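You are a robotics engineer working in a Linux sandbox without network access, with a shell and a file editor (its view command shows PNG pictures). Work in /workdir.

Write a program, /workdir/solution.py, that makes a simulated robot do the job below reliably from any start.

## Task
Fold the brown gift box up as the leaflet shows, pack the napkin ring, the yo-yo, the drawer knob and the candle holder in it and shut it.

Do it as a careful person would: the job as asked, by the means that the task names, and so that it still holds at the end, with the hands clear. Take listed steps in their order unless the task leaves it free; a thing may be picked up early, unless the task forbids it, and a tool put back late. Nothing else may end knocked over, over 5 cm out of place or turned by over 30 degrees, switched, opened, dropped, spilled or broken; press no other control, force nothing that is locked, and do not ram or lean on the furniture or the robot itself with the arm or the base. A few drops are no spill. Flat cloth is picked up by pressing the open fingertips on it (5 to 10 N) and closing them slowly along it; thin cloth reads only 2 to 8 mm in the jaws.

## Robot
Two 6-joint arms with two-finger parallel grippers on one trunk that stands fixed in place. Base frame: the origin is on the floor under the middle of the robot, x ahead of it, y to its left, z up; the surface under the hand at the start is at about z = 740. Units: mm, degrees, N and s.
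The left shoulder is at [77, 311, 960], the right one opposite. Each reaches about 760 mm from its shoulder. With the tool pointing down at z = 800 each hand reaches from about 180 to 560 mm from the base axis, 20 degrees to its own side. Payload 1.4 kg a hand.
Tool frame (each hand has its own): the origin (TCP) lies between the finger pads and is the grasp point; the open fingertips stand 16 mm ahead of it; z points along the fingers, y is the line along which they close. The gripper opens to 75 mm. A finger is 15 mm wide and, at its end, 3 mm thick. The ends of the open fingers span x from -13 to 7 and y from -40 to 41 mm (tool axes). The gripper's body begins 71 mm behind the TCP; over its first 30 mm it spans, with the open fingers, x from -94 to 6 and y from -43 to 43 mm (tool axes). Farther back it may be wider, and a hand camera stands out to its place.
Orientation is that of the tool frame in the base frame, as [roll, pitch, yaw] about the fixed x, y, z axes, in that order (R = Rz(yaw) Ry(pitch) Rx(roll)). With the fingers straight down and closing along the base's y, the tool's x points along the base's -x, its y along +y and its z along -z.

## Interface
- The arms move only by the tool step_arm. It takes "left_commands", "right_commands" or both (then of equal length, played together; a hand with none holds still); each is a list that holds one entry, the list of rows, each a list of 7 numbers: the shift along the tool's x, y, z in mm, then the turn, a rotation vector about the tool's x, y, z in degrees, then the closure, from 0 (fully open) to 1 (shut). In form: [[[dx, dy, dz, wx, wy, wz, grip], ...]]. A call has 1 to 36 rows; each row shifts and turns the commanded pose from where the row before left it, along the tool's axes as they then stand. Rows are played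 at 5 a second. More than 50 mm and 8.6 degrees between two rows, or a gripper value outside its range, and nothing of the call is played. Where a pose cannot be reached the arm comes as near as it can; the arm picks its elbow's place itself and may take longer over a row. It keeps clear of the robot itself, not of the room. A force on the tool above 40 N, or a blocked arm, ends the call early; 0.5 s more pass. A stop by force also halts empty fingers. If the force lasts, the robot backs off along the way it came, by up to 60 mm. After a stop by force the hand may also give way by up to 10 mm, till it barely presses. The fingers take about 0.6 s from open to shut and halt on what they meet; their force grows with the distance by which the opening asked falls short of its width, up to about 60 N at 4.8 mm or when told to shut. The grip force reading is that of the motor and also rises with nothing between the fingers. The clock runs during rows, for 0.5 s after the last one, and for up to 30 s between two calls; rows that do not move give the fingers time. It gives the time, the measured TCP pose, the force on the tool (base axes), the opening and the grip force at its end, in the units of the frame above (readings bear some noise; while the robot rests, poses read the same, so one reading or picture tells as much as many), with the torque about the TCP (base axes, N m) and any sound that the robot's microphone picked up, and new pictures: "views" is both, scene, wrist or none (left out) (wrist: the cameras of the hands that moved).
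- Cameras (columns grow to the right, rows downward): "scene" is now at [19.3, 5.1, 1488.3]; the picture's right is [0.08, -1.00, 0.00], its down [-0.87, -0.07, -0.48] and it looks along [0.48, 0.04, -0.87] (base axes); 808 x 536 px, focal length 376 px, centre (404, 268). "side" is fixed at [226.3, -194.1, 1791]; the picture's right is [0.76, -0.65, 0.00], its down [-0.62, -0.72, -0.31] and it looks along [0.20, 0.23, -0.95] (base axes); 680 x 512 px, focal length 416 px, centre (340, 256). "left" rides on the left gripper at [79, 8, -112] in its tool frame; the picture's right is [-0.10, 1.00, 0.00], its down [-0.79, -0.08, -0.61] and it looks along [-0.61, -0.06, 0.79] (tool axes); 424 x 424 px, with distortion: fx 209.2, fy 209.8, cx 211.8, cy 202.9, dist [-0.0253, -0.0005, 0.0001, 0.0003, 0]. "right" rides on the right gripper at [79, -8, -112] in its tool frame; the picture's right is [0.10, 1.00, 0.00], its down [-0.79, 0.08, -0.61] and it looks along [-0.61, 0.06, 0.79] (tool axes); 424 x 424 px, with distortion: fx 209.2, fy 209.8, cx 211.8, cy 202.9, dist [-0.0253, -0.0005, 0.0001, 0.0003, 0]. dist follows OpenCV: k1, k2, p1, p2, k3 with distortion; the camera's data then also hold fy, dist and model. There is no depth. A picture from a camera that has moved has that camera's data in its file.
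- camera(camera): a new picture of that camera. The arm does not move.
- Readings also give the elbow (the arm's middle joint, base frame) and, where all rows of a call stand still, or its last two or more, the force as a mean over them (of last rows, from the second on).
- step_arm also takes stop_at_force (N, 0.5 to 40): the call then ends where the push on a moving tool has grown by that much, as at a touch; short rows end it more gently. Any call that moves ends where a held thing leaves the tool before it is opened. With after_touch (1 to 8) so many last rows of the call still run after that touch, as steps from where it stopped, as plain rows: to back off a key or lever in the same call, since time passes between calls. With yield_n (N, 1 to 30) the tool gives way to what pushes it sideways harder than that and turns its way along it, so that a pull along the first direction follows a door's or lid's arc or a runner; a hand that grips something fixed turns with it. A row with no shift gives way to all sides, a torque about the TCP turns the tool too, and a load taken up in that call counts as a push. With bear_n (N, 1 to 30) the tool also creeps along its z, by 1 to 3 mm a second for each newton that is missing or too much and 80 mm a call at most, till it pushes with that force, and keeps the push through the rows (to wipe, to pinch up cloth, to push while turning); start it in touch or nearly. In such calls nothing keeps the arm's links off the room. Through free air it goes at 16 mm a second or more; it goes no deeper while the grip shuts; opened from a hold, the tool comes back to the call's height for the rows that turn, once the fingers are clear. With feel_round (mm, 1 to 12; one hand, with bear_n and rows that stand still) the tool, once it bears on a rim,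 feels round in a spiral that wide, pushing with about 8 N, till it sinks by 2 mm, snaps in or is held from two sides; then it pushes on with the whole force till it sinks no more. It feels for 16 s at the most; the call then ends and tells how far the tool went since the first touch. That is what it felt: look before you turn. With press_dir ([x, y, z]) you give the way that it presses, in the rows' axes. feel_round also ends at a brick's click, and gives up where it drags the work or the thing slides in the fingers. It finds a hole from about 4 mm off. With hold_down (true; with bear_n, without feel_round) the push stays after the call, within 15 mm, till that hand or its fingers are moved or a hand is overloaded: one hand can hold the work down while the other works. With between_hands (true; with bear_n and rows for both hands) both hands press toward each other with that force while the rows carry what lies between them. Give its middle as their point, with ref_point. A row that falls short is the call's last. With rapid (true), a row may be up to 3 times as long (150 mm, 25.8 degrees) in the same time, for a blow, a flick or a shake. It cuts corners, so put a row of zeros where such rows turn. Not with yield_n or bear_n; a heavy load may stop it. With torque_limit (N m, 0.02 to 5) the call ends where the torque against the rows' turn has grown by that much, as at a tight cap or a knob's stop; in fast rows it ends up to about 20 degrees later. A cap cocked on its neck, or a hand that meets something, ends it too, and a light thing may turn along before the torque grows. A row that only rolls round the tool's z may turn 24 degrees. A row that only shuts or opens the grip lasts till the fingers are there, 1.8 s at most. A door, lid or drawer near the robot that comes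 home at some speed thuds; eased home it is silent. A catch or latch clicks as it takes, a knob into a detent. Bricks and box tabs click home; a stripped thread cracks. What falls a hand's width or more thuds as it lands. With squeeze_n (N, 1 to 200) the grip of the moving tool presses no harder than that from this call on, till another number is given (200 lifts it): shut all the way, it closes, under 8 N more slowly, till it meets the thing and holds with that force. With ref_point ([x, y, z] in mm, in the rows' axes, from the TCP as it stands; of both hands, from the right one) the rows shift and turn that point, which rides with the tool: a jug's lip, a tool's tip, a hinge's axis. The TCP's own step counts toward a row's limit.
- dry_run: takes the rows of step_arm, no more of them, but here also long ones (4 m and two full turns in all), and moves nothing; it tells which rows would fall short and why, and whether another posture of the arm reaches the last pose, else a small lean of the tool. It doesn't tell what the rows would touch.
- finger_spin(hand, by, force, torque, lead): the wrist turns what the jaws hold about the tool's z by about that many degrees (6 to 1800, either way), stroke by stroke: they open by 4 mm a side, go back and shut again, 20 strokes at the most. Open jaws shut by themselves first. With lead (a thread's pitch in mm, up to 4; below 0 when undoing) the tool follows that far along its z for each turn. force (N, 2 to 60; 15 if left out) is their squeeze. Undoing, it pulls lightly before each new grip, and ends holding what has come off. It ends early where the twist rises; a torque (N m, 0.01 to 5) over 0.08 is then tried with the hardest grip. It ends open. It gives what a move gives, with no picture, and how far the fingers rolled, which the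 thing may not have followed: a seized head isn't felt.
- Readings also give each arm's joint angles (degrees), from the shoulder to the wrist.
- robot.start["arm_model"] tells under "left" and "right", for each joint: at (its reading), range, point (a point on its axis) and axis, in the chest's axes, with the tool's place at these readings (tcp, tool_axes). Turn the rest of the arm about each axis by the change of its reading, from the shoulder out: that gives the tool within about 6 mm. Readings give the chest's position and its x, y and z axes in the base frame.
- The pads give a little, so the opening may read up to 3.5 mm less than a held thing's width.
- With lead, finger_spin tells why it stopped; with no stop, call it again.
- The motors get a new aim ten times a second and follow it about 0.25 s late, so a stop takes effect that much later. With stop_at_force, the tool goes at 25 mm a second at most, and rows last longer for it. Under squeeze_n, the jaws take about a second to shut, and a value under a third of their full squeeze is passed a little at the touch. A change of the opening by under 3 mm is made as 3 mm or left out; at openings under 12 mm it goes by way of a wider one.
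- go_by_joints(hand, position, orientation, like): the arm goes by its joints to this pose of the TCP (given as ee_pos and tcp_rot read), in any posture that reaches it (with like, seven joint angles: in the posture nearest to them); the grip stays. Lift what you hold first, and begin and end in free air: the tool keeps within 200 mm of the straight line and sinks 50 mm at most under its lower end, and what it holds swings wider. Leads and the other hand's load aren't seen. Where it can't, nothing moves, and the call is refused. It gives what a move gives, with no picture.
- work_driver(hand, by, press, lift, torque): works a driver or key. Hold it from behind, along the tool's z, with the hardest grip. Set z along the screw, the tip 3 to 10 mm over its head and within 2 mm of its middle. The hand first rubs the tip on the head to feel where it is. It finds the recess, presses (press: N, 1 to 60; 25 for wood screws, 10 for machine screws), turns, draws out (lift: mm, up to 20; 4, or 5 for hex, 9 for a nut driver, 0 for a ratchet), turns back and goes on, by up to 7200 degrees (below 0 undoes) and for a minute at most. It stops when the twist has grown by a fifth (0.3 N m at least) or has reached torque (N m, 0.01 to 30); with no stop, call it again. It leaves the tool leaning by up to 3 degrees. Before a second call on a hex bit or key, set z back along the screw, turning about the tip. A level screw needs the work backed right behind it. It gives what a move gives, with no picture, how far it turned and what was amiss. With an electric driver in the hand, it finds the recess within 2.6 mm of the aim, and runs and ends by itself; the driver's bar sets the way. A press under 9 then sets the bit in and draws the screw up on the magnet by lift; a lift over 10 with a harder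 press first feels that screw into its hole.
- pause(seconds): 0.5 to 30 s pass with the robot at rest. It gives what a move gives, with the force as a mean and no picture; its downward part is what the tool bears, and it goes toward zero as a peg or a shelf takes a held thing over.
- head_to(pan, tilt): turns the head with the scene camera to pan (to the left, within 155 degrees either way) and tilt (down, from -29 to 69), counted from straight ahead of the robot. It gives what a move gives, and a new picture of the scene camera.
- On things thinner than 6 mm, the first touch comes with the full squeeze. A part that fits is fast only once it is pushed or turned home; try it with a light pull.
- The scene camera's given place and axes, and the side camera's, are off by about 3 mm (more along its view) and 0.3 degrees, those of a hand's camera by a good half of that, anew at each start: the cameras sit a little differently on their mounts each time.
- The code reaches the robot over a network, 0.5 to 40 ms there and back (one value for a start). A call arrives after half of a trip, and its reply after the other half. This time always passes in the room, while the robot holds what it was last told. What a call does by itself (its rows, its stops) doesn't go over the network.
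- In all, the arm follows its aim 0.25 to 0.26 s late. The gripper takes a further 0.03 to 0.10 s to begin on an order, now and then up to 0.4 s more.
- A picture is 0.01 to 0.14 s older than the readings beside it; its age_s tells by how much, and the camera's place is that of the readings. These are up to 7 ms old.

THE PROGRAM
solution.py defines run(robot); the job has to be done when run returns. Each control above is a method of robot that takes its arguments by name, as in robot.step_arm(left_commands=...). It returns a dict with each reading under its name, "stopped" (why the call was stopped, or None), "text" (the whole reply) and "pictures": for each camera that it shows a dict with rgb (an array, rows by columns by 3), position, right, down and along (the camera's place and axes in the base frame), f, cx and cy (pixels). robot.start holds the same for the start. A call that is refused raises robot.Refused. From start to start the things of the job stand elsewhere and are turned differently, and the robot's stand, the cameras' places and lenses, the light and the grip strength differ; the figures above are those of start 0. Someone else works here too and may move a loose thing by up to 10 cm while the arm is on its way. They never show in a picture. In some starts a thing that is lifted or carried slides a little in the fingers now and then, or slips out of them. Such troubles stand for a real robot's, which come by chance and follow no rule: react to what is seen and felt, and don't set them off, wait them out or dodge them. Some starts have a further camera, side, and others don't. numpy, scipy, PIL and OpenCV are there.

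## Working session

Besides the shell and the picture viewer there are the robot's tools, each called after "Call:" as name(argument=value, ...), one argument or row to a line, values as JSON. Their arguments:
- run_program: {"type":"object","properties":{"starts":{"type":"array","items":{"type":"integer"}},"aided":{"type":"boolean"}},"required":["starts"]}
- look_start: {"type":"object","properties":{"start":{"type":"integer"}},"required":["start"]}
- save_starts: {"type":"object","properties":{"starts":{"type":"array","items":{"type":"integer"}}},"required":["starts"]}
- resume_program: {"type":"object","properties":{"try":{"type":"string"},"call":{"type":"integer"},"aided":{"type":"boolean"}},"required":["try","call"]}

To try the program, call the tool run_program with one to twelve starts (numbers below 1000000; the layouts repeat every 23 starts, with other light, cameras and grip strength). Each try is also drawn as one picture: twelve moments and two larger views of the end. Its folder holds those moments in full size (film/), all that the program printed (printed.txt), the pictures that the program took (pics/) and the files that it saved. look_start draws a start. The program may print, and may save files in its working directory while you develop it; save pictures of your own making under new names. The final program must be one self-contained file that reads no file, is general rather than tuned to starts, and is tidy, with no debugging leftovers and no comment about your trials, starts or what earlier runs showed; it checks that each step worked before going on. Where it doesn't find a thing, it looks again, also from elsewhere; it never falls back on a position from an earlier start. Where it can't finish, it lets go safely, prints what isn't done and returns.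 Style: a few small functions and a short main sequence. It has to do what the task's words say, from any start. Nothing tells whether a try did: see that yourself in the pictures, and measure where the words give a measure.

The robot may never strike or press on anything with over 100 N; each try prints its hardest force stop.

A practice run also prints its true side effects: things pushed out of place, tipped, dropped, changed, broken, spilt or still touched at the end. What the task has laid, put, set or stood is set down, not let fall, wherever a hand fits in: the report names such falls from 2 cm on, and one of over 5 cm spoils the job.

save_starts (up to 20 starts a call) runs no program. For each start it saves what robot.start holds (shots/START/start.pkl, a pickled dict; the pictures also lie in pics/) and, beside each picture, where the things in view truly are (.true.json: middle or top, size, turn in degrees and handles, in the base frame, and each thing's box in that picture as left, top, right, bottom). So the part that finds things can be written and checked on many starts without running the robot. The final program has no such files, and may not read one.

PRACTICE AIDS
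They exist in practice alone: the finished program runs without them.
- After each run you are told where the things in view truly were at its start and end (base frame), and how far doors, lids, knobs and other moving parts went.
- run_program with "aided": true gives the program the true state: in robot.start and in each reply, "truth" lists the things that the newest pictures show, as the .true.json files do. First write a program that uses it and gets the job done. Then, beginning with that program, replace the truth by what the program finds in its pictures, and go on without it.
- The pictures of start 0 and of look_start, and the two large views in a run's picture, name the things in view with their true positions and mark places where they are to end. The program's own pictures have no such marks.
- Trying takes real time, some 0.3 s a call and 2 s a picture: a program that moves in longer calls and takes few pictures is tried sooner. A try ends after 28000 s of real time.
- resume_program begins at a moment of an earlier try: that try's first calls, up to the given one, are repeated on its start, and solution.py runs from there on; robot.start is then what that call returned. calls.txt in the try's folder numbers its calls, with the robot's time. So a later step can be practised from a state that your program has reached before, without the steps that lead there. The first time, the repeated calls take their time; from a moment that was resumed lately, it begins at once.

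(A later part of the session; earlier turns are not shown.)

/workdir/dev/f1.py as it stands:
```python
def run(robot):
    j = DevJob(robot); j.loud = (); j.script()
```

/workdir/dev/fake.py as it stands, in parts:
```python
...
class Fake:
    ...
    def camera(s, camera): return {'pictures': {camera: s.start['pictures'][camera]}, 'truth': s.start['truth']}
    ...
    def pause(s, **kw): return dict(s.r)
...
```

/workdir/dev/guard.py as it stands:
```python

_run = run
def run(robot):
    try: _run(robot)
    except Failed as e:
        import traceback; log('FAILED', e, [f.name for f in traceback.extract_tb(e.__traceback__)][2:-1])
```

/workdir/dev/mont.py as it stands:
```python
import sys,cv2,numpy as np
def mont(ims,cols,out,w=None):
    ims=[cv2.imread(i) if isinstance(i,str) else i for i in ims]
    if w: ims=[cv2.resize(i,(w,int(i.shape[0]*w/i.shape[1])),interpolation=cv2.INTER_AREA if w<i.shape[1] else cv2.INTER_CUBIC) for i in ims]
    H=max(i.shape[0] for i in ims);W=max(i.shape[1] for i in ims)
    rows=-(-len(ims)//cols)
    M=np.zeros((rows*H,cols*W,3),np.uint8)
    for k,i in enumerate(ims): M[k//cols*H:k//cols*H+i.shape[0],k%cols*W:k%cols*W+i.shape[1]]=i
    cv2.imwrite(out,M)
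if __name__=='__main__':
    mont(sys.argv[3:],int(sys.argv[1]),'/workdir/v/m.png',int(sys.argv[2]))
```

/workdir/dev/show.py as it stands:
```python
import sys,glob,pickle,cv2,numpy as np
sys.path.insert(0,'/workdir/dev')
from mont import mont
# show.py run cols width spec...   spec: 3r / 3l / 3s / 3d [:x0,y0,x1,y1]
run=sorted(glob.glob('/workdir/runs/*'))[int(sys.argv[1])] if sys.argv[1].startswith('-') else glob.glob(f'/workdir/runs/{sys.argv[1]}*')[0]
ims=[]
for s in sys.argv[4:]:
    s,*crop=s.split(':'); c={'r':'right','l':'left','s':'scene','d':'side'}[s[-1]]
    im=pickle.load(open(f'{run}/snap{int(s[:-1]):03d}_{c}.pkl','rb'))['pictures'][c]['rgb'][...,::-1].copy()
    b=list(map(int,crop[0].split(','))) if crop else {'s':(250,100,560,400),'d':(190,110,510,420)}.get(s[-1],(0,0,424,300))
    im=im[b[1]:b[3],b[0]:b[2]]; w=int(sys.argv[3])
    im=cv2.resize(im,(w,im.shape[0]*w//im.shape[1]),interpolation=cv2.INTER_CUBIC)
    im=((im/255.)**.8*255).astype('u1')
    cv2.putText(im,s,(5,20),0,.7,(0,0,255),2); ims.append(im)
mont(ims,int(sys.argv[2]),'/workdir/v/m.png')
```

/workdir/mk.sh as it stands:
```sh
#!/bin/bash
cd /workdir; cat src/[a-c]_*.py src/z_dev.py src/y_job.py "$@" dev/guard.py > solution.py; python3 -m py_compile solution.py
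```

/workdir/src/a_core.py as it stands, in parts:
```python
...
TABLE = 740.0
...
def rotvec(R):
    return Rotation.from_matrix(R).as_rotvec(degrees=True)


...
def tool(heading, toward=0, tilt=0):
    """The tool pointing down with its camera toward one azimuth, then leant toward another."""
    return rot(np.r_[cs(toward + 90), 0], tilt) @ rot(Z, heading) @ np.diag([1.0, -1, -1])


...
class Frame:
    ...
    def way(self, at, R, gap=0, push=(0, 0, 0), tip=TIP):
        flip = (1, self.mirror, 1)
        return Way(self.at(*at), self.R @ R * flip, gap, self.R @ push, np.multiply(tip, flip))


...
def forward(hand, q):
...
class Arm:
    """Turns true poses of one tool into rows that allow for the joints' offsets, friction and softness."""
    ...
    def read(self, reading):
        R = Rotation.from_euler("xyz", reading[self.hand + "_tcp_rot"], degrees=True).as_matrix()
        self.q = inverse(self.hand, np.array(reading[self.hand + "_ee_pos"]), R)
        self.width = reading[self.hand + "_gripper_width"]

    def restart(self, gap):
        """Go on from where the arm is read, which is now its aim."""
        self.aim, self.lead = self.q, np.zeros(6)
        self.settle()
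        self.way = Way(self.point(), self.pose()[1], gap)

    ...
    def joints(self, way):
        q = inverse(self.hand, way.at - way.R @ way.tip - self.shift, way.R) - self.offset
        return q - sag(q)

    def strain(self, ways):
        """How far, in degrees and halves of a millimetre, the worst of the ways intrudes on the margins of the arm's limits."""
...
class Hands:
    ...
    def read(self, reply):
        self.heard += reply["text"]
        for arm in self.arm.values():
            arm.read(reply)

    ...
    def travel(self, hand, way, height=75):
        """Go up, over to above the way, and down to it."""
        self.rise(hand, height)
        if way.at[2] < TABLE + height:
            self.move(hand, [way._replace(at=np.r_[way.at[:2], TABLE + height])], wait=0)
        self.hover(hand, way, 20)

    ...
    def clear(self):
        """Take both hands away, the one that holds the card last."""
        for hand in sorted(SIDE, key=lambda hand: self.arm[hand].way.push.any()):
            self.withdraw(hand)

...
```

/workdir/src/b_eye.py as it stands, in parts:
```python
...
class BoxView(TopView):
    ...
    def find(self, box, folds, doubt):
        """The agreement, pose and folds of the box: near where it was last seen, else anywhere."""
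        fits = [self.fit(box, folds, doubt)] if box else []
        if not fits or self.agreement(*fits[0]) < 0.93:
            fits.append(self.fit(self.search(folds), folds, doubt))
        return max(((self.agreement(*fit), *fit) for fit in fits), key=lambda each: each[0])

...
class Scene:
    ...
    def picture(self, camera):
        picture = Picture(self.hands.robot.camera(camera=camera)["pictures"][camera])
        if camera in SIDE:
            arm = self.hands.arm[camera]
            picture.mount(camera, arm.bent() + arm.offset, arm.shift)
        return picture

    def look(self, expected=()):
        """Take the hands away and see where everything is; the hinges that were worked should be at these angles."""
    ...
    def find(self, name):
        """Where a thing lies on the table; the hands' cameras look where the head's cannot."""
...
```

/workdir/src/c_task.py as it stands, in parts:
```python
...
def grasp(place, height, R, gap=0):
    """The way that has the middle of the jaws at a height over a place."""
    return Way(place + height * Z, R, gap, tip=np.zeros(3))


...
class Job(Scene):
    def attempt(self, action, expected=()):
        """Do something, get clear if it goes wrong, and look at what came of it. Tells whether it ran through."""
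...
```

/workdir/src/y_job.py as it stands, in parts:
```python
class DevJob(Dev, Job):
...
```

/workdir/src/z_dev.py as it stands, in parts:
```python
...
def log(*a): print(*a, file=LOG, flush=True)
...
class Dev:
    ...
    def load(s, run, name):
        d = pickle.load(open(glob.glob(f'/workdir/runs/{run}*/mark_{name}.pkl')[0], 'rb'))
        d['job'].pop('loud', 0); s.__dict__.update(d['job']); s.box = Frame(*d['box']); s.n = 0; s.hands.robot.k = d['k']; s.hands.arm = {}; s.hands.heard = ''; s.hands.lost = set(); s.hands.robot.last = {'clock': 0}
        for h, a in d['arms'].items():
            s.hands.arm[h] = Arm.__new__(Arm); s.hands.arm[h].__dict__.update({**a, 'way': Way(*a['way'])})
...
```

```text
truly, at the start (base frame, mm): brown gift box middle [463.0, 74.0, 741.0], turned -118.0 degrees; napkin ring middle [412.0, 336.0, 754.0], turned 176.0 degrees; brown gift box inside top [465.0, 74.0, 743.0], turned -118.0 degrees; yo-yo middle [466.0, 410.0, 754.0], turned -169.0 degrees; drawer knob middle [401.0, -128.0, 753.0], turned 152.0 degrees; candle holder middle [386.0, -265.0, 753.0], turned -125.0 degrees; brown gift box inner wall middle [344.0, 138.0, 741.0], turned to 0.0 degrees (shut 90.0, open 0.0); brown gift box wall top middle [366.0, 126.0, 741.0], turned to -0.0 degrees (shut 90.0, open 0.0); brown gift box left front ear middle [440.0, 216.0, 741.0], turned to -0.0 degrees (shut 90.0, open 0.0); brown gift box front wall middle [389.0, 114.0, 741.0], turned to -0.0 degrees (shut 90.0, open 0.0); brown gift box right front ear middle [333.0, 15.0, 741.0], turned to -0.0 degrees (shut 90.0, open 0.0); brown gift box right side middle [410.0, -26.0, 741.0], turned to 0.0 degrees (shut 90.0, open 0.0); brown gift box right back ear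 middle [483.0, -66.0, 741.0], turned to 0.0 degrees (shut 90.0, open 0.0); brown gift box left side middle [517.0, 175.0, 741.0], turned to 0.0 degrees (shut 90.0, open 0.0); brown gift box right lid wing middle [561.0, -95.0, 741.0], turned to 0.0 degrees (shut 90.0, open 0.0); brown gift box back wall middle [538.0, 35.0, 741.0], turned to -0.0 degrees (shut 90.0, open 0.0)
truly, at the end (base frame, mm): brown gift box middle [333.0, 4.0, 741.0], turned -180.0 degrees; napkin ring middle [316.0, 27.0, 757.0], turned 122.0 degrees; brown gift box inside top [333.0, 2.0, 743.0], turned -180.0 degrees; yo-yo middle [287.0, -11.0, 757.0], turned -122.0 degrees; drawer knob middle [374.0, 27.0, 756.0], turned 88.0 degrees; candle holder middle [352.0, -24.0, 756.0], turned -175.0 degrees; brown gift box wall top middle [332.0, 63.0, 787.0], turned to 84.6 degrees (shut 90.0, open 0.0); brown gift box back wall middle [333.0, -59.0, 764.0], turned to 87.2 degrees (shut 90.0, open 0.0); brown gift box front wall middle [332.0, 66.0, 764.0], turned to 89.4 degrees (shut 90.0, open 0.0); brown gift box right back ear middle [267.0, -55.0, 764.0], turned to 89.3 degrees (shut 90.0, open 0.0); brown gift box right front ear middle [269.0, 62.0, 764.0], turned to 89.6 degrees (shut 90.0, open 0.0); brown gift box inner wall middle [332.0, 59.0, 765.0], turned to 94.5 degrees (shut 90.0, open 0.0); brown gift box lid flap middle [332.0, 54.0, 768.0], turned to 86.5 degrees (shut 90.0, open 0.0); brown gift box left front ear middle [396.0, 63.0, 764.0], turned to 89.6 degrees (shut 90.0, open 0.0); brown gift box left back ear middle [399.0, -54.0, 764.0], turned to 89.3 degrees (shut 90.0, open 0.0); brown gift box lid middle [333.0, -3.0, 786.0], turned to 93.0 degrees (shut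 90.0, open 0.0)
truly, parts that move: brown gift box inner wall turns from 90 (shut) to 0 (open) degrees: 0 at the start, 0 to 109.5 on the way, 94.5 at the end; brown gift box wall top turns from 90 (shut) to 0 (open) degrees: -0 at the start, -0 to 84.6 on the way, 84.6 at the end; brown gift box left front ear turns from 90 (shut) to 0 (open) degrees: -0 at the start, -6.4 to 162.1 on the way, 89.6 at the end; brown gift box front wall turns from 90 (shut) to 0 (open) degrees: -0 at the start, -0 to 90.6 on the way, 89.4 at the end; brown gift box right front ear turns from 90 (shut) to 0 (open) degrees: -0 at the start, -16.9 to 161.4 on the way, 89.6 at the end; brown gift box right side turns from 90 (shut) to 0 (open) degrees: 0 at the start, -0.1 to 142.3 on the way, 89.2 at the end; brown gift box right back ear turns from 90 (shut) to 0 (open) degrees: 0 at the start, -16.9 to 164.2 on the way, 89.3 at the end; brown gift box left side turns from 90 (shut) to 0 (open) degrees: 0 at the start, -0.1 to 137.6 on the way, 89 at the end
The box is folded, packed and shut.

start 109: the program ran to its end; ended at 1151 s after 622 calls; force stops 0; side effects: none; picture: runs/124_start109/film.png
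truly, at the start (base frame, mm): brown gift box middle [348.0, -22.0, 741.0], turned -79.0 degrees; napkin ring middle [430.0, 202.0, 754.0], turned -80.0 degrees; brown gift box inside top [350.0, -22.0, 743.0], turned -79.0 degrees; yo-yo middle [501.0, 291.0, 754.0], turned 0.0 degrees; drawer knob middle [362.0, -276.0, 753.0], turned -173.0 degrees; candle holder middle [403.0, -370.0, 753.0], turned -110.0 degrees; brown gift box left side middle [327.0, 90.0, 741.0], turned to 0.0 degrees (shut 90.0, open 0.0); brown gift box right side middle [369.0, -134.0, 741.0], turned to 0.0 degrees (shut 90.0, open 0.0); brown gift box right front ear middle [284.0, -150.0, 741.0], turned to -0.0 degrees (shut 90.0, open 0.0); brown gift box left front ear middle [242.0, 74.0, 741.0], turned to -0.0 degrees (shut 90.0, open 0.0); brown gift box left back ear middle [409.0, 105.0, 741.0], turned to 0.0 degrees (shut 90.0, open 0.0); brown gift box right back ear middle [451.0, -119.0, 741.0], turned to 0.0 degrees (shut 90.0, open 0.0); brown gift box front wall middle [265.0, -38.0, 741.0], turned to -0.0 degrees (shut 90.0, open 0.0); brown gift box left lid wing middle [492.0, 110.0, 741.0], turned to 0.0 degrees (shut 90.0, open 0.0); brown gift box back wall middle [431.0, -7.0, 741.0], turned to -0.0 degrees (shut 90.0, open 0.0); brown gift box wall top middle [240.0, -43.0, 741.0], turned to -0.0 degrees (shut 90.0, open 0.0)
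truly, at the end (base frame, mm): brown gift box middle [336.0, -3.0, 741.0], turned -179.0 degrees; napkin ring middle [324.0, 14.0, 757.0], turned -134.0 degrees; brown gift box inside top [336.0, -4.0, 743.0], turned -179.0 degrees; yo-yo middle [283.0, -23.0, 757.0], turned 47.0 degrees; drawer knob middle [377.0, 15.0, 756.0], turned 130.0 degrees; candle holder middle [359.0, -23.0, 756.0], turned -150.0 degrees; brown gift box back wall middle [337.0, -65.0, 764.0], turned to 87.5 degrees (shut 90.0, open 0.0); brown gift box wall top middle [335.0, 56.0, 787.0], turned to 89.5 degrees (shut 90.0, open 0.0); box leaflet middle [691.0, 368.0, 873.0], turned -94.0 degrees; brown gift box right back ear middle [271.0, -62.0, 764.0], turned to 89.5 degrees (shut 90.0, open 0.0); brown gift box front wall middle [334.0, 59.0, 764.0], turned to 89.3 degrees (shut 90.0, open 0.0); brown gift box right front ear middle [272.0, 55.0, 764.0], turned to 89.6 degrees (shut 90.0, open 0.0); brown gift box left back ear middle [403.0, -60.0, 764.0], turned to 89.5 degrees (shut 90.0, open 0.0); brown gift box inner wall middle [335.0, 52.0, 764.0], turned to 89.6 degrees (shut 90.0, open 0.0); brown gift box left front ear middle [398.0, 57.0, 764.0], turned to 89.6 degrees (shut 90.0, open 0.0); brown gift box lid flap middle [335.0, 47.0, 762.0], turned to 83.7 degrees (shut 90.0, open 0.0)
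truly, parts that move: brown gift box left side turns from 90 (shut) to 0 (open) degrees: 0 at the start, -0.1 to 141.3 on the way, 89.1 at the end; brown gift box right side turns from 90 (shut) to 0 (open) degrees: 0 at the start, -0.1 to 141.4 on the way, 89.8 at the end; brown gift box right front ear turns from 90 (shut) to 0 (open) degrees: -0 at the start, -14.6 to 160.5 on the way, 89.6 at the end; brown gift box left front ear turns from 90 (shut) to 0 (open) degrees: -0 at the start, -14.1 to 161.9 on the way, 89.6 at the end; brown gift box left back ear turns from 90 (shut) to 0 (open) degrees: 0 at the start, -14.1 to 170.1 on the way, 89.5 at the end; brown gift box right back ear turns from 90 (shut) to 0 (open) degrees: 0 at the start, -14.6 to 162 on the way, 89.5 at the end; brown gift box front wall turns from 90 (shut) to 0 (open) degrees: -0 at the start, -0 to 89.9 on the way, 89.3 at the end; brown gift box left lid wing turns from 90 (shut) to 0 (open) degrees: 0 at the start, 0 to 172 on the way, 102.8 at the end
The box is folded, packed and shut.
```

```bash
cd /workdir; ls runs/124_start100; ls runs/124_start100/pics | grep png | tr '\n' ' ' | cut -c1-1800; echo; grep -n -i "stop\|reach" runs/124_start100/calls.txt | head -20 | cut -c1-250; sed -n 20,40p runs/124_start100/calls.txt | cut -c1-200
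```

```text
calls.txt
film
film.png
pics
printed.txt
solution.py
000_left.png 000_right.png 000_scene.png 000_side.png 001_scene.png 005_scene.png 007_left.png 010_left.png 012_left.png 015_left.png 017_scene.png 019_right.png 022_right.png 024_right.png 027_right.png 029_scene.png 033_right.png 054_scene.png 059_left.png 081_scene.png 085_right.png 090_scene.png 113_scene.png 115_left.png 117_left.png 120_left.png 122_left.png 124_scene.png 126_right.png 128_right.png 130_right.png 133_right.png 135_scene.png 154_scene.png 172_scene.png 209_scene.png 245_scene.png 267_scene.png 289_scene.png 302_scene.png 313_scene.png 326_scene.png 370_scene.png 381_scene.png 436_scene.png 487_scene.png 499_scene.png 531_scene.png 535_left.png 551_scene.png 555_left.png 572_scene.png 574_left.png 575_scene.png 578_right.png 579_scene.png 584_right.png 590_scene.png 592_left.png 593_scene.png 596_right.png 597_scene.png 602_right.png 608_scene.png 610_left.png 611_scene.png 614_right.png 615_scene.png 620_right.png 626_scene.png 628_left.png 629_scene.png 632_right.png 633_scene.png 638_right.png 644_scene.png 646_left.png 647_scene.png 650_right.png 651_scene.png 656_right.png 662_scene.png 664_left.png 665_scene.png 668_right.png 669_scene.png 674_right.png 680_scene.png 

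20 30.0 s camera
21 33.5 s step_arm
22 33.5 s camera
23 37.2 s step_arm
24 37.2 s camera
25 39.7 s step_arm
26 41.0 s step_arm
27 42.1 s step_arm
28 42.1 s camera
29 43.5 s step_arm
30 44.6 s step_arm
31 46.1 s step_arm
32 47.2 s step_arm
33 49.9 s step_arm
34 51.0 s step_arm
35 54.5 s step_arm
36 55.9 s step_arm
37 57.0 s step_arm
38 58.5 s step_arm
39 59.6 s step_arm
40 60.7 s step_arm
```

View /workdir/runs/124_start100/film.png

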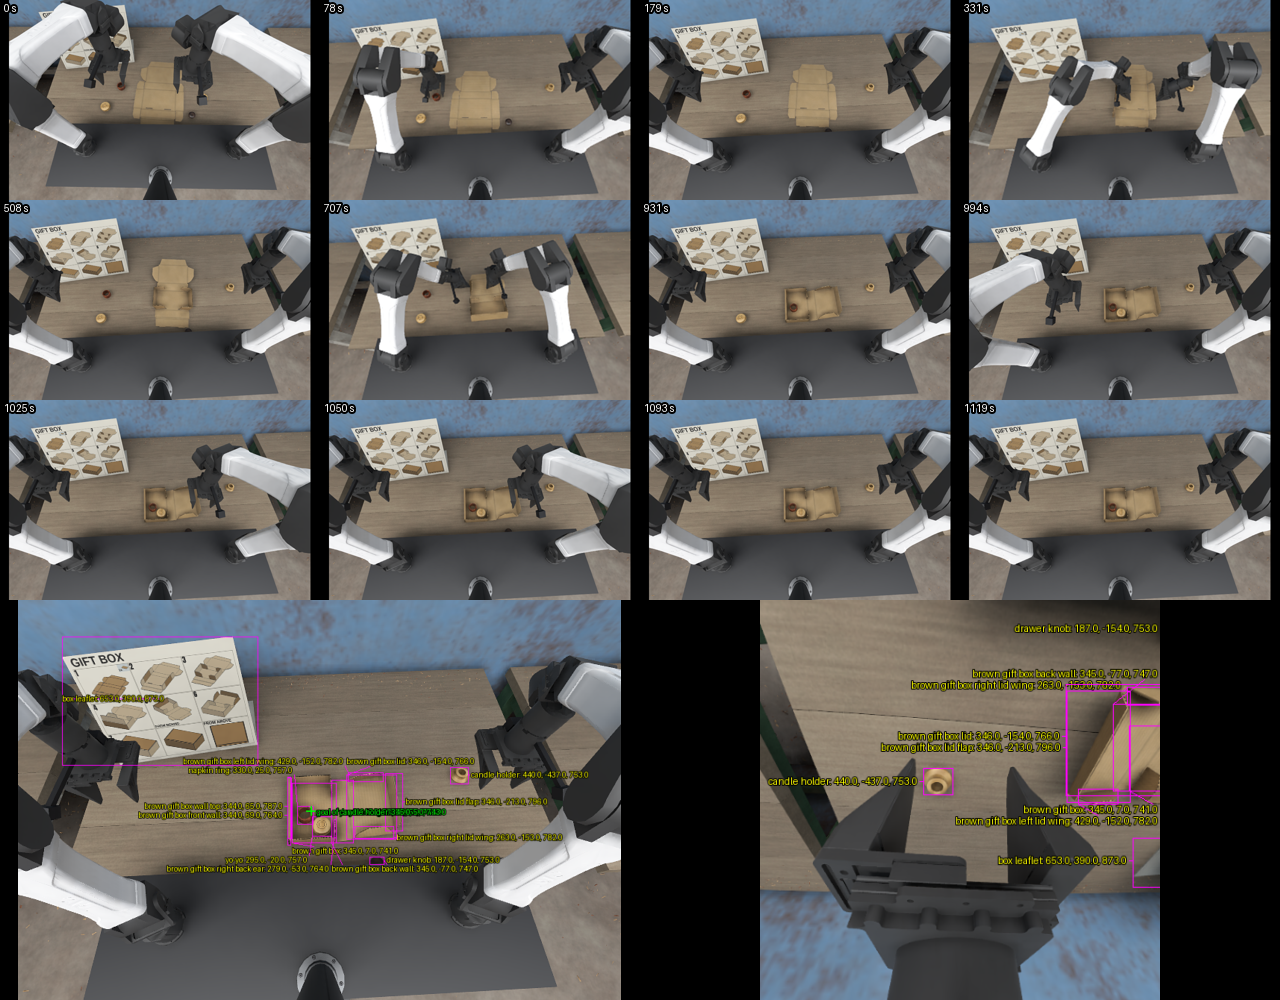

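```bash
cd /workdir && ./mk.sh dev/f1.py
```

```text
(no output)
```

Call:
run_program(
  starts=[100,107],
  aided=true,
)

```text
start 100: the program ran to its end; ended at 1153 s after 630 calls; force stops 0; side effects: none; picture: runs/125_start100/film.png
truly, at the start (base frame, mm): brown gift box middle [331.0, 11.0, 741.0], turned -94.0 degrees; napkin ring middle [407.0, 230.0, 754.0], turned -12.0 degrees; brown gift box inside top [333.0, 11.0, 743.0], turned -94.0 degrees; yo-yo middle [282.0, 300.0, 754.0], turned 101.0 degrees; drawer knob middle [238.0, -162.0, 753.0], turned 57.0 degrees; candle holder middle [342.0, -235.0, 753.0], turned 2.0 degrees; brown gift box right front ear middle [237.0, -97.0, 741.0], turned to -0.0 degrees (shut 90.0, open 0.0); brown gift box left front ear middle [252.0, 131.0, 741.0], turned to -0.0 degrees (shut 90.0, open 0.0); brown gift box right side middle [324.0, -103.0, 741.0], turned to 0.0 degrees (shut 90.0, open 0.0); brown gift box left side middle [338.0, 125.0, 741.0], turned to 0.0 degrees (shut 90.0, open 0.0); brown gift box front wall middle [247.0, 17.0, 741.0], turned to -0.0 degrees (shut 90.0, open 0.0); brown gift box wall top middle [221.0, 18.0, 741.0], turned to -0.0 degrees (shut 90.0, open 0.0); brown gift box inner wall middle [196.0, 20.0, 741.0], turned to 0.0 degrees (shut 90.0, open 0.0); brown gift box left back ear middle [422.0, 120.0, 741.0], turned to 0.0 degrees (shut 90.0, open 0.0); brown gift box right back ear middle [407.0, -108.0, 741.0], turned to 0.0 degrees (shut 90.0, open 0.0); brown gift box back wall middle [415.0, 6.0, 741.0], turned to -0.0 degrees (shut 90.0, open 0.0)
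truly, at the end (base frame, mm): brown gift box middle [334.0, -9.0, 741.0], turned -179.0 degrees; napkin ring middle [320.0, 10.0, 757.0], turned -64.0 degrees; brown gift box inside top [334.0, -11.0, 743.0], turned -179.0 degrees; yo-yo middle [281.0, -23.0, 757.0], turned 179.0 degrees; drawer knob middle [376.0, 10.0, 756.0], turned -3.0 degrees; box leaflet middle [653.0, 390.0, 873.0], turned -82.0 degrees; brown gift box back wall middle [336.0, -72.0, 764.0], turned to 87.4 degrees (shut 90.0, open 0.0); brown gift box right back ear middle [269.0, -69.0, 764.0], turned to 89.4 degrees (shut 90.0, open 0.0); brown gift box left back ear middle [402.0, -66.0, 764.0], turned to 89.4 degrees (shut 90.0, open 0.0); brown gift box wall top middle [333.0, 49.0, 787.0], turned to 90.0 degrees (shut 90.0, open 0.0); brown gift box front wall middle [333.0, 53.0, 764.0], turned to 89.3 degrees (shut 90.0, open 0.0); brown gift box right front ear middle [270.0, 48.0, 764.0], turned to 89.6 degrees (shut 90.0, open 0.0); brown gift box inner wall middle [333.0, 45.0, 764.0], turned to 89.1 degrees (shut 90.0, open 0.0); brown gift box left front ear middle [396.0, 51.0, 764.0], turned to 89.6 degrees (shut 90.0, open 0.0); brown gift box lid flap middle [333.0, 41.0, 764.0], turned to 84.9 degrees (shut 90.0, open 0.0); brown gift box lid middle [334.0, -16.0, 784.0], turned to 94.7 degrees (shut 90.0, open 0.0)
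truly, parts that move: brown gift box right front ear turns from 90 (shut) to 0 (open) degrees: -0 at the start, -10.2 to 160 on the way, 89.6 at the end; brown gift box left front ear turns from 90 (shut) to 0 (open) degrees: -0 at the start, -21 to 163.2 on the way, 89.6 at the end; brown gift box right side turns from 90 (shut) to 0 (open) degrees: 0 at the start, -0.1 to 139.5 on the way, 89.5 at the end; brown gift box left side turns from 90 (shut) to 0 (open) degrees: 0 at the start, -0.1 to 144 on the way, 89.2 at the end; brown gift box front wall turns from 90 (shut) to 0 (open) degrees: -0 at the start, -0 to 89.9 on the way, 89.3 at the end; brown gift box wall top turns from 90 (shut) to 0 (open) degrees: -0 at the start, -0.4 to 97.7 on the way, 90 at the end; brown gift box inner wall turns from 90 (shut) to 0 (open) degrees: 0 at the start, -0.2 to 108 on the way, 89.1 at the end; brown gift box left back ear turns from 90 (shut) to 0 (open) degrees: 0 at the start, -21 to 165.4 on the way, 89.4 at the end

start 107: the program ran to its end; ended at 1169 s after 639 calls; force stops 0; side effects: none; picture: runs/125_start107/film.png
truly, at the start (base frame, mm): brown gift box middle [348.0, -73.0, 741.0], turned -58.0 degrees; napkin ring middle [460.0, 213.0, 754.0], turned 16.0 degrees; brown gift box inside top [349.0, -72.0, 743.0], turned -58.0 degrees; yo-yo middle [300.0, 140.0, 754.0], turned -84.0 degrees; drawer knob middle [253.0, -382.0, 753.0], turned -121.0 degrees; candle holder middle [321.0, -287.0, 753.0], turned -94.0 degrees; brown gift box right front ear middle [335.0, -215.0, 741.0], turned to -0.0 degrees (shut 90.0, open 0.0); brown gift box left back ear middle [358.0, 68.0, 741.0], turned to 0.0 degrees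 (shut 90.0, open 0.0); brown gift box left side middle [287.0, 24.0, 741.0], turned to 0.0 degrees (shut 90.0, open 0.0); brown gift box right side middle [408.0, -169.0, 741.0], turned to 0.0 degrees (shut 90.0, open 0.0); brown gift box left lid wing middle [434.0, 103.0, 741.0], turned to 0.0 degrees (shut 90.0, open 0.0); brown gift box wall top middle [254.0, -131.0, 741.0], turned to -0.0 degrees (shut 90.0, open 0.0); brown gift box front wall middle [276.0, -117.0, 741.0], turned to -0.0 degrees (shut 90.0, open 0.0); brown gift box inner wall middle [233.0, -144.0, 741.0], turned to -0.0 degrees (shut 90.0, open 0.0); brown gift box back wall middle [419.0, -28.0, 741.0], turned to -0.0 degrees (shut 90.0, open 0.0); brown gift box left front ear middle [214.0, -22.0, 741.0], turned to -0.0 degrees (shut 90.0, open 0.0)
truly, at the end (base frame, mm): brown gift box middle [340.0, -13.0, 741.0], turned -180.0 degrees; brown gift box inside top [340.0, -15.0, 743.0], turned -180.0 degrees; yo-yo middle [292.0, -23.0, 757.0], turned -43.0 degrees; drawer knob middle [381.0, 8.0, 756.0], turned 176.0 degrees; candle holder middle [362.0, -36.0, 756.0], turned -153.0 degrees; box leaflet middle [674.0, 338.0, 873.0], turned -81.0 degrees; brown gift box back wall middle [340.0, -76.0, 764.0], turned to 87.3 degrees (shut 90.0, open 0.0); brown gift box right back ear middle [274.0, -72.0, 764.0], turned to 89.4 degrees (shut 90.0, open 0.0); brown gift box wall top middle [340.0, 45.0, 787.0], turned to 84.4 degrees (shut 90.0, open 0.0); brown gift box left back ear middle [407.0, -71.0, 764.0], turned to 89.3 degrees (shut 90.0, open 0.0); brown gift box front wall middle [340.0, 49.0, 764.0], turned to 89.4 degrees (shut 90.0, open 0.0); brown gift box right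 front ear middle [276.0, 45.0, 764.0], turned to 89.6 degrees (shut 90.0, open 0.0); brown gift box inner wall middle [340.0, 41.0, 765.0], turned to 94.6 degrees (shut 90.0, open 0.0); brown gift box lid flap middle [340.0, 37.0, 767.0], turned to 86.4 degrees (shut 90.0, open 0.0); brown gift box left front ear middle [403.0, 46.0, 764.0], turned to 89.6 degrees (shut 90.0, open 0.0); brown gift box lid middle [340.0, -20.0, 786.0], turned to 93.2 degrees (shut 90.0, open 0.0)
truly, parts that move: brown gift box right front ear turns from 90 (shut) to 0 (open) degrees: -0 at the start, -16.8 to 159.6 on the way, 89.6 at the end; brown gift box left back ear turns from 90 (shut) to 0 (open) degrees: 0 at the start, -18.2 to 166 on the way, 89.3 at the end; brown gift box left side turns from 90 (shut) to 0 (open) degrees: 0 at the start, -0.1 to 143 on the way, 88.9 at the end; brown gift box right side turns from 90 (shut) to 0 (open) degrees: 0 at the start, -0.1 to 142.2 on the way, 89.2 at the end; brown gift box left lid wing turns from 90 (shut) to 0 (open) degrees: 0 at the start, 0 to 172 on the way, 102.3 at the end; brown gift box wall top turns from 90 (shut) to 0 (open) degrees: -0 at the start, -0.6 to 84.5 on the way, 84.4 at the end; brown gift box front wall turns from 90 (shut) to 0 (open) degrees: -0 at the start, -0 to 90.6 on the way, 89.4 at the end; brown gift box inner wall turns from 90 (shut) to 0 (open) degrees: -0 at the start, -0.4 to 109.5 on the way, 94.6 at the end
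```

```bash
cd /workdir && ./sm.py 125 | sed 's/| c[0-9]* \(slide\|carry\)[^|T]*//g' | cut -c1-3500
```

```text
125_start100 #0 (-3.8 -3.4 0.3)(-3.8 -3.4 0.3) | c24 park candle w33 | c46 park ring w42 | c67 park knob tilt 10 w34 | c127 cr_side L #28 LS=16 | c143 cr_side R #29 RS=16/11 | c159 side L #30 LS=83 | c194 side R crank 20+7:3 29+8:3 35+8:3 40+8:4 54+2:3 62-1:3 71-2:3 79-2:3 86-2:4 93-1:4 104+1:4 113+3:4 125-2:3 135-2:3 142-2:3 145-2:4 146-2:5 147-2:5 #31 RS=80/80 | c226 ears L #32 LS=72 LBE=83 LFE=90 | c246 ears R #33 RS=70/68 RBE=85/88 RFE=87/84 | c266 cr_end 1 #34 BW=19/19 | c289 cr_end -1 #36 FW=22/23 | c301 roll_front click #37 FW=89/89 | c356 wing L crank 27-3:3 27-2:4 28-2:5 30-1:6 37+0:6 48+2:6 54+3:6 58+2:7 59+3:7 65+2:8 79+1:7 90+1:7 100+1:7 111-4:7 115-4:7 115-5:8 115-5:9 115-5:10 120-4:11 130-2:10 141-3:10 158-4:9 172-4:9 174-4:10 173-3:11 173-3:12 173-2:12 172-2:12 173-2:12 172-1:12 172-1:12 172-1:12 172-1:12 172-1:12 172-1:12 #39 LW=98 | c407 wing R crank 27-4:3 27-3:4 31-1:5 34-0:5 36-0:6 43+1:6 57+4:6 74+3:5 91+3:4 95+1:4 94-2:6 97-2:6 103-3:7 115-1:6 119-2:7 124-3:7 125-3:8 128-3:9 132-3:9 142-3:9 166-4:8 175-3:8 175-4:9 175-3:10 174-3:11 173-3:12 173-3:12 173-3:12 173-3:12 173-3:12 172-3:12 172-3:12 172-3:12 #40 RW=99/103 | c468 lid_flap crank 27-2:3 27-2:4 30-2:5 33-1:5 38-1:6 46-1:6 53-0:6 58-0:7 61-0:7 64-1:8 69-0:8 76-1:9 94+7:8 94+10:8 94+9:8 #42 F=63/59 | c499 pack ring w42 in [14 -18] | c520 pack yo-yo w50 in [48 26] | c541 pack knob w34 in [-43 -16] | c562 pack candle w33 in [-16 30] | c583 shut #51 BW=89/87 LID=93 F=65/85 

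125_start107 #0 (-1.8 3.9 0.2)(-1.8 3.9 0.2) | c24 park ring w42 | c46 park candle w33 | c67 park yo-yo w50 | c88 park knob tilt 10 w34 | c148 cr_side L #30 LS=21 | c164 cr_side R #31 RS=15/11 | c180 side L #32 LS=83 | c213 side R #33 RS=83/82 | c246 ears L #34 LS=71 LBE=85 LFE=93/88 | c266 ears R #35 RS=75/72 RBE=86/88 RFE=90/86 | c286 cr_end 1 #36 BW=18/20 | c309 cr_end -1 #38 FW=22/22 | c321 roll_front click #39 FW=89/89 | c375 wing L #41 LW=95 | c421 wing R #42 RW=104/100 | c472 lid_flap crank 27-6:3 27-5:4 29-4:5 33-2:5 37-3:6 46-2:6 54-2:6 56-2:7 58-2:8 60-2:8 63-2:9 69-2:9 77-3:9 94+8:8 94+10:8 94+10:8 #44 F=71/65 | c503 pack ring w42 in [11 -17] | c523 pack yo-yo w49 in [43 26] | c543 pack knob w34 in [-42 -19] | c564 pack candle w33 in [-17 27] | c585 shut #53 BW=89/87 LID=86/93 F=73/86 
```

```bash
cd /workdir && grep -n "camera" runs/124_start100/calls.txt | sed -n '44,56p' | tr '\n' ';'; echo; cat > dev/t31.py <<'EOF'
import pickle,sys
exec(''.join(open(f'/workdir/src/{n}.py').read() for n in ('a_core','b_eye','c_task')))
np.set_printoptions(precision=0, suppress=True, linewidth=200)
st = pickle.load(open('/workdir/shots/0/start.pkl','rb'))
arm = Arm('right', st)
for place in ((183,-157),(192,-165),(170,-157),(175,-300),(175,-40)):
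    place=np.r_[place,TABLE]; print(place)
    for turn in (0,30,-30,60,-60,90,-90):
        h=180+turn
        print(f'{turn:4d}', *[f'{arm.strain([grasp(place,z,tool(h,180,t)) for z in (22,64,100)]):5.1f}' for t in (0,-10,-20,-30,-40)], arm.joints(grasp(place,22,tool(h,180,-20))))
EOF
python3 dev/t31.py
```

```text
491:491 904.0 s camera;507:507 931.3 s camera;511:511 936.1 s camera;528:528 965.1 s camera;530:530 968.3 s camera;531:531 968.5 s camera;534:534 973.5 s camera;535:535 973.7 s camera;540:540 981.2 s camera;546:546 990.6 s camera;548:548 993.7 s camera;549:549 993.9 s camera;552:552 998.8 s camera;
[ 183. -157.  740.]
   0  19.8  14.5  12.7  12.6  12.7 [ 33.  30. 132.  35.  79.  31.]
  30  23.4  18.5  15.8  14.0  12.9 [ 37.  30. 130.  36.  78.   6.]
 -30  23.3  18.5  15.8  14.0  13.0 [ 29.  27. 136.  34.  80.  58.]
  60  31.2  25.7  21.7  18.5  15.9 [ 42.  29. 130.  36.  77. -20.]
 -60  31.0  25.7  21.8  18.6  16.0 [ 28.  23. 141.  33.  81.  86.]
  90  44.0  40.5  33.5  26.6  20.4 [ 46.  25. 133.  35.  76. -46.]
 -90  48.6  43.1  34.9  27.2  20.6 [ 29.  19. 146.  33.  81. 117.]
[ 192. -165.  740.]
   0  13.3   8.0   7.9   8.1   8.2 [ 30.  30. 131.  36.  80.  29.]
  30  17.4  12.2   9.5   8.2   8.2 [ 35.  31. 129.  37.  79.   3.]
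 -30  17.3  12.2   9.5   8.2   8.2 [ 27.  28. 135.  35.  81.  55.]
  60  24.8  19.3  15.4  12.1   9.6 [ 40.  29. 130.  36.  77. -22.]
 -60  24.6  19.3  15.6  12.3   9.7 [ 25.  24. 140.  34.  82.  83.]
  90  39.3  33.1  26.0  19.0  13.1 [ 43.  26. 133.  36.  76. -48.]
 -90  42.6  35.0  26.9  19.3  13.4 [ 26.  19. 145.  34.  81. 114.]
[ 170. -157.  740.]
   0  30.4  25.3  22.4  20.6  19.7 [ 34.  28. 135.  33.  79.  33.]
  30  33.3  28.4  25.2  22.9  21.4 [ 39.  29. 133.  34.  78.   7.]
 -30  33.2  28.4  25.2  23.0  21.5 [ 31.  26. 139.  33.  80.  59.]
  60  42.0  36.0  31.1  27.7  25.1 [ 44.  27. 133.  34.  76. -18.]
 -60  41.9  36.1  31.2  27.9  25.2 [ 29.  22. 144.  32.  80.  88.]
  90  51.0  48.3  44.6  37.7  31.4 [ 48.  24. 136.  34.  75. -44.]
 -90  56.3  51.2  46.1  38.5  31.7 [ 31.  17. 149.  32.  80. 119.]
[ 175. -300.  740.]
   0  26.2  21.2  18.6  17.3  16.8 [  0.  24. 144.  32.  90.   0.]
  30  29.3  24.5  21.6  19.7  18.3 [  6.  23. 145.  32.  88. -24.]
 -30  29.3  24.5  21.6  19.7  18.3 [ -6.  23. 145.  32.  92.  24.]
  60  37.5  32.0  27.6  24.5  21.8 [ 11.  20. 148.  32.  86. -49.]
 -60  37.5  32.0  27.6  24.5  21.8 [-11.  20. 148.  32.  94.  49.]
  90  49.0  45.2  40.6  33.8  27.5 [ 14.  15. 152.  32.  85. -76.]
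 -90  49.0  45.2  40.6  33.8  27.5 [-14.  15. 152.  32.  95.  76.]
[175. -40. 740.]
   0  26.1  21.1  18.4  16.9  16.6 [ 51.  39. 113.  41.  75.  49.]
  30  29.3  24.3  21.4  19.3  17.9 [ 54.  40. 109.  42.  74.  22.]
 -30  29.2  24.3  21.4  19.3  17.9 [ 49.  35. 119.  39.  75.  77.]
  60  37.6  31.8  27.2  24.0  21.3 [ 57.  40. 108.  43.  73.  -5.]
 -60  38.9  32.1  27.3  24.1  21.4 [ 49.  31. 125.  37.  75. 107.]
  90  49.1  45.1  40.2  33.2  26.9 [ 61.  37. 110.  42.  73. -31.]
 -90  65.8  59.0  51.3  41.9  32.9 [ 51.  27. 130.  36.  74. 140.]
```

```bash
cd /workdir && cat > dev/f6.py <<'EOF'
def run(robot):
    j = DevJob(robot); H = j.hands; j.load('125_start100', 'c541'); H.quiet = False
    H.read(robot.camera(camera='scene')) if 0 else None
    r = robot.pause(seconds=0.5); H.read(r)
    arm = H.arm['right']; log(arm.offset, arm.shift)
    for a in H.arm.values(): a.restart(75)
    H.lost = {'left', 'right'}; H.clear()
    H.travel('right', grasp(np.array([255, -157, TABLE]), 75, tool(180, 180, -20), 75), 100)
    p0, R0 = forward('right', arm.aim); shown = 0
    def ok(way):
        nonlocal shown
        p1, R1 = forward('right', arm.joints(way))
        row = [*map(float, (p1 - p0) @ R0), *map(float, rotvec(R0.T @ R1)), 1 - way.gap / 75]
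        t = robot.dry_run(right_commands=[[row]])['text']
        bad = 'short' in t and 'no row' not in t.lower()
        if shown < 3: log(t[:600]); shown += 1
        return t
    for x in (230, 183, 170):
        ok(grasp(np.array([x, -157, TABLE]), 22, tool(180, 180, -30), 75))
    j.picture('right'); j.picture('scene')
EOF
./mk.sh dev/f6.py
```

```text
(no output)
```

Call:
resume_program(
  try="124_start100",
  call=528,
  aided=true,
)

```text
start 100: the program ran to its end; ended at 975 s after 13 calls; force stops 0; side effects: gift box right dust is still touched; picture: runs/126_start100/film.png
truly, at the start (base frame, mm): brown gift box middle [331.0, 11.0, 741.0], turned -94.0 degrees; napkin ring middle [407.0, 230.0, 754.0], turned -12.0 degrees; brown gift box inside top [333.0, 11.0, 743.0], turned -94.0 degrees; yo-yo middle [282.0, 300.0, 754.0], turned 101.0 degrees; drawer knob middle [238.0, -162.0, 753.0], turned 57.0 degrees; candle holder middle [342.0, -235.0, 753.0], turned 2.0 degrees; brown gift box right front ear middle [237.0, -97.0, 741.0], turned to -0.0 degrees (shut 90.0, open 0.0); brown gift box left front ear middle [252.0, 131.0, 741.0], turned to -0.0 degrees (shut 90.0, open 0.0); brown gift box right side middle [324.0, -103.0, 741.0], turned to 0.0 degrees (shut 90.0, open 0.0); brown gift box left side middle [338.0, 125.0, 741.0], turned to 0.0 degrees (shut 90.0, open 0.0); brown gift box front wall middle [247.0, 17.0, 741.0], turned to -0.0 degrees (shut 90.0, open 0.0); brown gift box wall top middle [221.0, 18.0, 741.0], turned to -0.0 degrees (shut 90.0, open 0.0); brown gift box inner wall middle [196.0, 20.0, 741.0], turned to 0.0 degrees (shut 90.0, open 0.0); brown gift box left back ear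 middle [422.0, 120.0, 741.0], turned to 0.0 degrees (shut 90.0, open 0.0); brown gift box right back ear middle [407.0, -108.0, 741.0], turned to 0.0 degrees (shut 90.0, open 0.0); brown gift box back wall middle [415.0, 6.0, 741.0], turned to -0.0 degrees (shut 90.0, open 0.0)
truly, at the end (base frame, mm): brown gift box middle [343.0, 2.0, 741.0], turned -179.0 degrees; napkin ring middle [329.0, 19.0, 757.0], turned -65.0 degrees; brown gift box inside top [343.0, 0.0, 743.0], turned -179.0 degrees; yo-yo middle [294.0, -25.0, 757.0], turned 177.0 degrees; drawer knob middle [187.0, -154.0, 753.0], turned 54.0 degrees; candle holder middle [440.0, -437.0, 753.0], turned 3.0 degrees; brown gift box right lid wing middle [263.0, -157.0, 786.0], turned to 103.3 degrees (shut 90.0, open 0.0); brown gift box lid middle [346.0, -158.0, 769.0], turned to -0.3 degrees (shut 90.0, open 0.0); brown gift box right back ear middle [278.0, -59.0, 764.0], turned to 87.0 degrees (shut 90.0, open 0.0); brown gift box lid flap middle [347.0, -216.0, 802.0], turned to 60.8 degrees (shut 90.0, open 0.0); brown gift box back wall middle [345.0, -82.0, 748.0], turned to 16.0 degrees (shut 90.0, open 0.0); brown gift box right side middle [251.0, 0.0, 764.0], turned to 89.1 degrees (shut 90.0, open 0.0); brown gift box left lid wing middle [429.0, -155.0, 786.0], turned to 103.3 degrees (shut 90.0, open 0.0); brown gift box left back ear middle [410.0, -56.0, 764.0], turned to 88.1 degrees (shut 90.0, open 0.0); brown gift box right front ear middle [279.0, 59.0, 764.0], turned to 89.6 degrees (shut 90.0, open 0.0); brown gift box wall top middle [342.0, 60.0, 787.0], turned to 88.0 degrees (shut 90.0, open 0.0)
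truly, parts that move: brown gift box right front ear turns from 90 (shut) to 0 (open) degrees: -0 at the start, -12.5 to 160.1 on the way, 89.6 at the end; brown gift box left front ear turns from 90 (shut) to 0 (open) degrees: -0 at the start, -22.1 to 162 on the way, 89.6 at the end; brown gift box right side turns from 90 (shut) to 0 (open) degrees: 0 at the start, -0.1 to 140.5 on the way, 89.1 at the end; brown gift box left side turns from 90 (shut) to 0 (open) degrees: 0 at the start, -0.1 to 144.2 on the way, 89.7 at the end; brown gift box front wall turns from 90 (shut) to 0 (open) degrees: -0 at the start, -0 to 89.9 on the way, 89.3 at the end; brown gift box wall top turns from 90 (shut) to 0 (open) degrees: -0 at the start, -0 to 97.8 on the way, 88 at the end; brown gift box inner wall turns from 90 (shut) to 0 (open) degrees: 0 at the start, 0 to 108.8 on the way, 91.1 at the end; brown gift box left back ear turns from 90 (shut) to 0 (open) degrees: 0 at the start, -22.1 to 167.6 on the way, 88.1 at the end
```

```bash
cd /workdir && cat runs/126*/log.txt; python3 dev/show.py 126 2 700 0r:0,0,424,424 1s:300,250,600,480
```

```text
[-0.  0. -1. -1. -0.  4.] [-9. -7.  3.]
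every row is in reach
every row is in reach
every row is in reach
```

View /workdir/v/m.png

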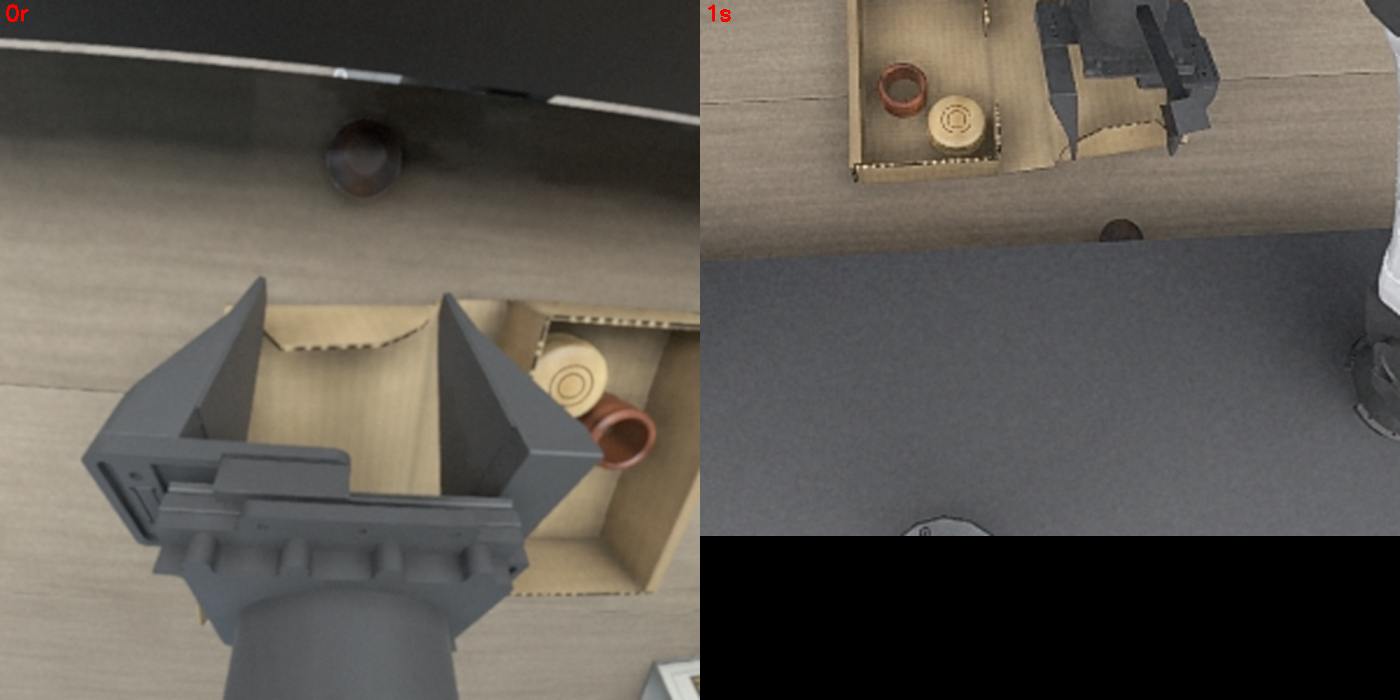

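```bash
cd /workdir && cat > dev/f7.py <<'EOF'
def run(robot):
    j = DevJob(robot); H = j.hands; j.load('125_start100', 'c541'); H.quiet = False
    r = robot.pause(seconds=0.5); H.read(r)
    for a in H.arm.values(): a.restart(75)
    H.lost = {'left', 'right'}; j.look(); j.loud = ('pack',)
    log(j.find('drawer knob'))
    j.attempt(partial(j.pack, 'drawer knob'))
EOF
./mk.sh dev/f7.py
```

```text
(no output)
```

Call:
resume_program(
  try="124_start100",
  call=528,
  aided=true,
)

```text
start 100: the program ran to its end; ended at 996 s after 24 calls; force stops 0; side effects: none; picture: runs/127_start100/film.png
truly, at the start (base frame, mm): brown gift box middle [331.0, 11.0, 741.0], turned -94.0 degrees; napkin ring middle [407.0, 230.0, 754.0], turned -12.0 degrees; brown gift box inside top [333.0, 11.0, 743.0], turned -94.0 degrees; yo-yo middle [282.0, 300.0, 754.0], turned 101.0 degrees; drawer knob middle [238.0, -162.0, 753.0], turned 57.0 degrees; candle holder middle [342.0, -235.0, 753.0], turned 2.0 degrees; brown gift box right front ear middle [237.0, -97.0, 741.0], turned to -0.0 degrees (shut 90.0, open 0.0); brown gift box left front ear middle [252.0, 131.0, 741.0], turned to -0.0 degrees (shut 90.0, open 0.0); brown gift box right side middle [324.0, -103.0, 741.0], turned to 0.0 degrees (shut 90.0, open 0.0); brown gift box left side middle [338.0, 125.0, 741.0], turned to 0.0 degrees (shut 90.0, open 0.0); brown gift box front wall middle [247.0, 17.0, 741.0], turned to -0.0 degrees (shut 90.0, open 0.0); brown gift box wall top middle [221.0, 18.0, 741.0], turned to -0.0 degrees (shut 90.0, open 0.0); brown gift box inner wall middle [196.0, 20.0, 741.0], turned to 0.0 degrees (shut 90.0, open 0.0); brown gift box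 left back ear middle [422.0, 120.0, 741.0], turned to 0.0 degrees (shut 90.0, open 0.0); brown gift box right back ear middle [407.0, -108.0, 741.0], turned to 0.0 degrees (shut 90.0, open 0.0); brown gift box back wall middle [415.0, 6.0, 741.0], turned to -0.0 degrees (shut 90.0, open 0.0)
truly, at the end (base frame, mm): brown gift box middle [344.0, 6.0, 741.0], turned -178.0 degrees; napkin ring middle [329.0, 23.0, 757.0], turned -64.0 degrees; brown gift box inside top [344.0, 4.0, 743.0], turned -178.0 degrees; yo-yo middle [295.0, -22.0, 757.0], turned 178.0 degrees; drawer knob middle [187.0, -154.0, 753.0], turned 54.0 degrees; candle holder middle [440.0, -437.0, 753.0], turned 3.0 degrees; brown gift box lid flap middle [353.0, -213.0, 799.0], turned to 60.8 degrees (shut 90.0, open 0.0); brown gift box right lid wing middle [267.0, -156.0, 784.0], turned to 102.8 degrees (shut 90.0, open 0.0); brown gift box lid middle [350.0, -154.0, 767.0], turned to -0.5 degrees (shut 90.0, open 0.0); brown gift box left lid wing middle [433.0, -149.0, 784.0], turned to 103.3 degrees (shut 90.0, open 0.0); box leaflet middle [653.0, 390.0, 873.0], turned -82.0 degrees; brown gift box back wall middle [347.0, -78.0, 747.0], turned to 15.1 degrees (shut 90.0, open 0.0); brown gift box wall top middle [342.0, 64.0, 787.0], turned to 88.0 degrees (shut 90.0, open 0.0); brown gift box front wall middle [342.0, 68.0, 764.0], turned to 89.3 degrees (shut 90.0, open 0.0); brown gift box right back ear middle [280.0, -56.0, 764.0], turned to 87.0 degrees (shut 90.0, open 0.0); brown gift box inner wall middle [342.0, 60.0, 765.0], turned to 91.1 degrees (shut 90.0, open 0.0)
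truly, parts that move: brown gift box right front ear turns from 90 (shut) to 0 (open) degrees: -0 at the start, -0 to -0 on the way, -0 at the end; brown gift box left front ear turns from 90 (shut) to 0 (open) degrees: -0 at the start, -0 to -0 on the way, -0 at the end; brown gift box right side turns from 90 (shut) to 0 (open) degrees: 0 at the start, 0 to 89.1 on the way, 89.1 at the end; brown gift box left side turns from 90 (shut) to 0 (open) degrees: 0 at the start, 0 to 89.7 on the way, 89.7 at the end; brown gift box front wall turns from 90 (shut) to 0 (open) degrees: -0 at the start, -0 to 89.3 on the way, 89.3 at the end; brown gift box wall top turns from 90 (shut) to 0 (open) degrees: -0 at the start, -0 to 88 on the way, 88 at the end; brown gift box inner wall turns from 90 (shut) to 0 (open) degrees: 0 at the start, 0 to 91.1 on the way, 91.1 at the end; brown gift box left back ear turns from 90 (shut) to 0 (open) degrees: 0 at the start, 0 to 88.1 on the way, 88.1 at the end
Trouble: an arm was stopped
```

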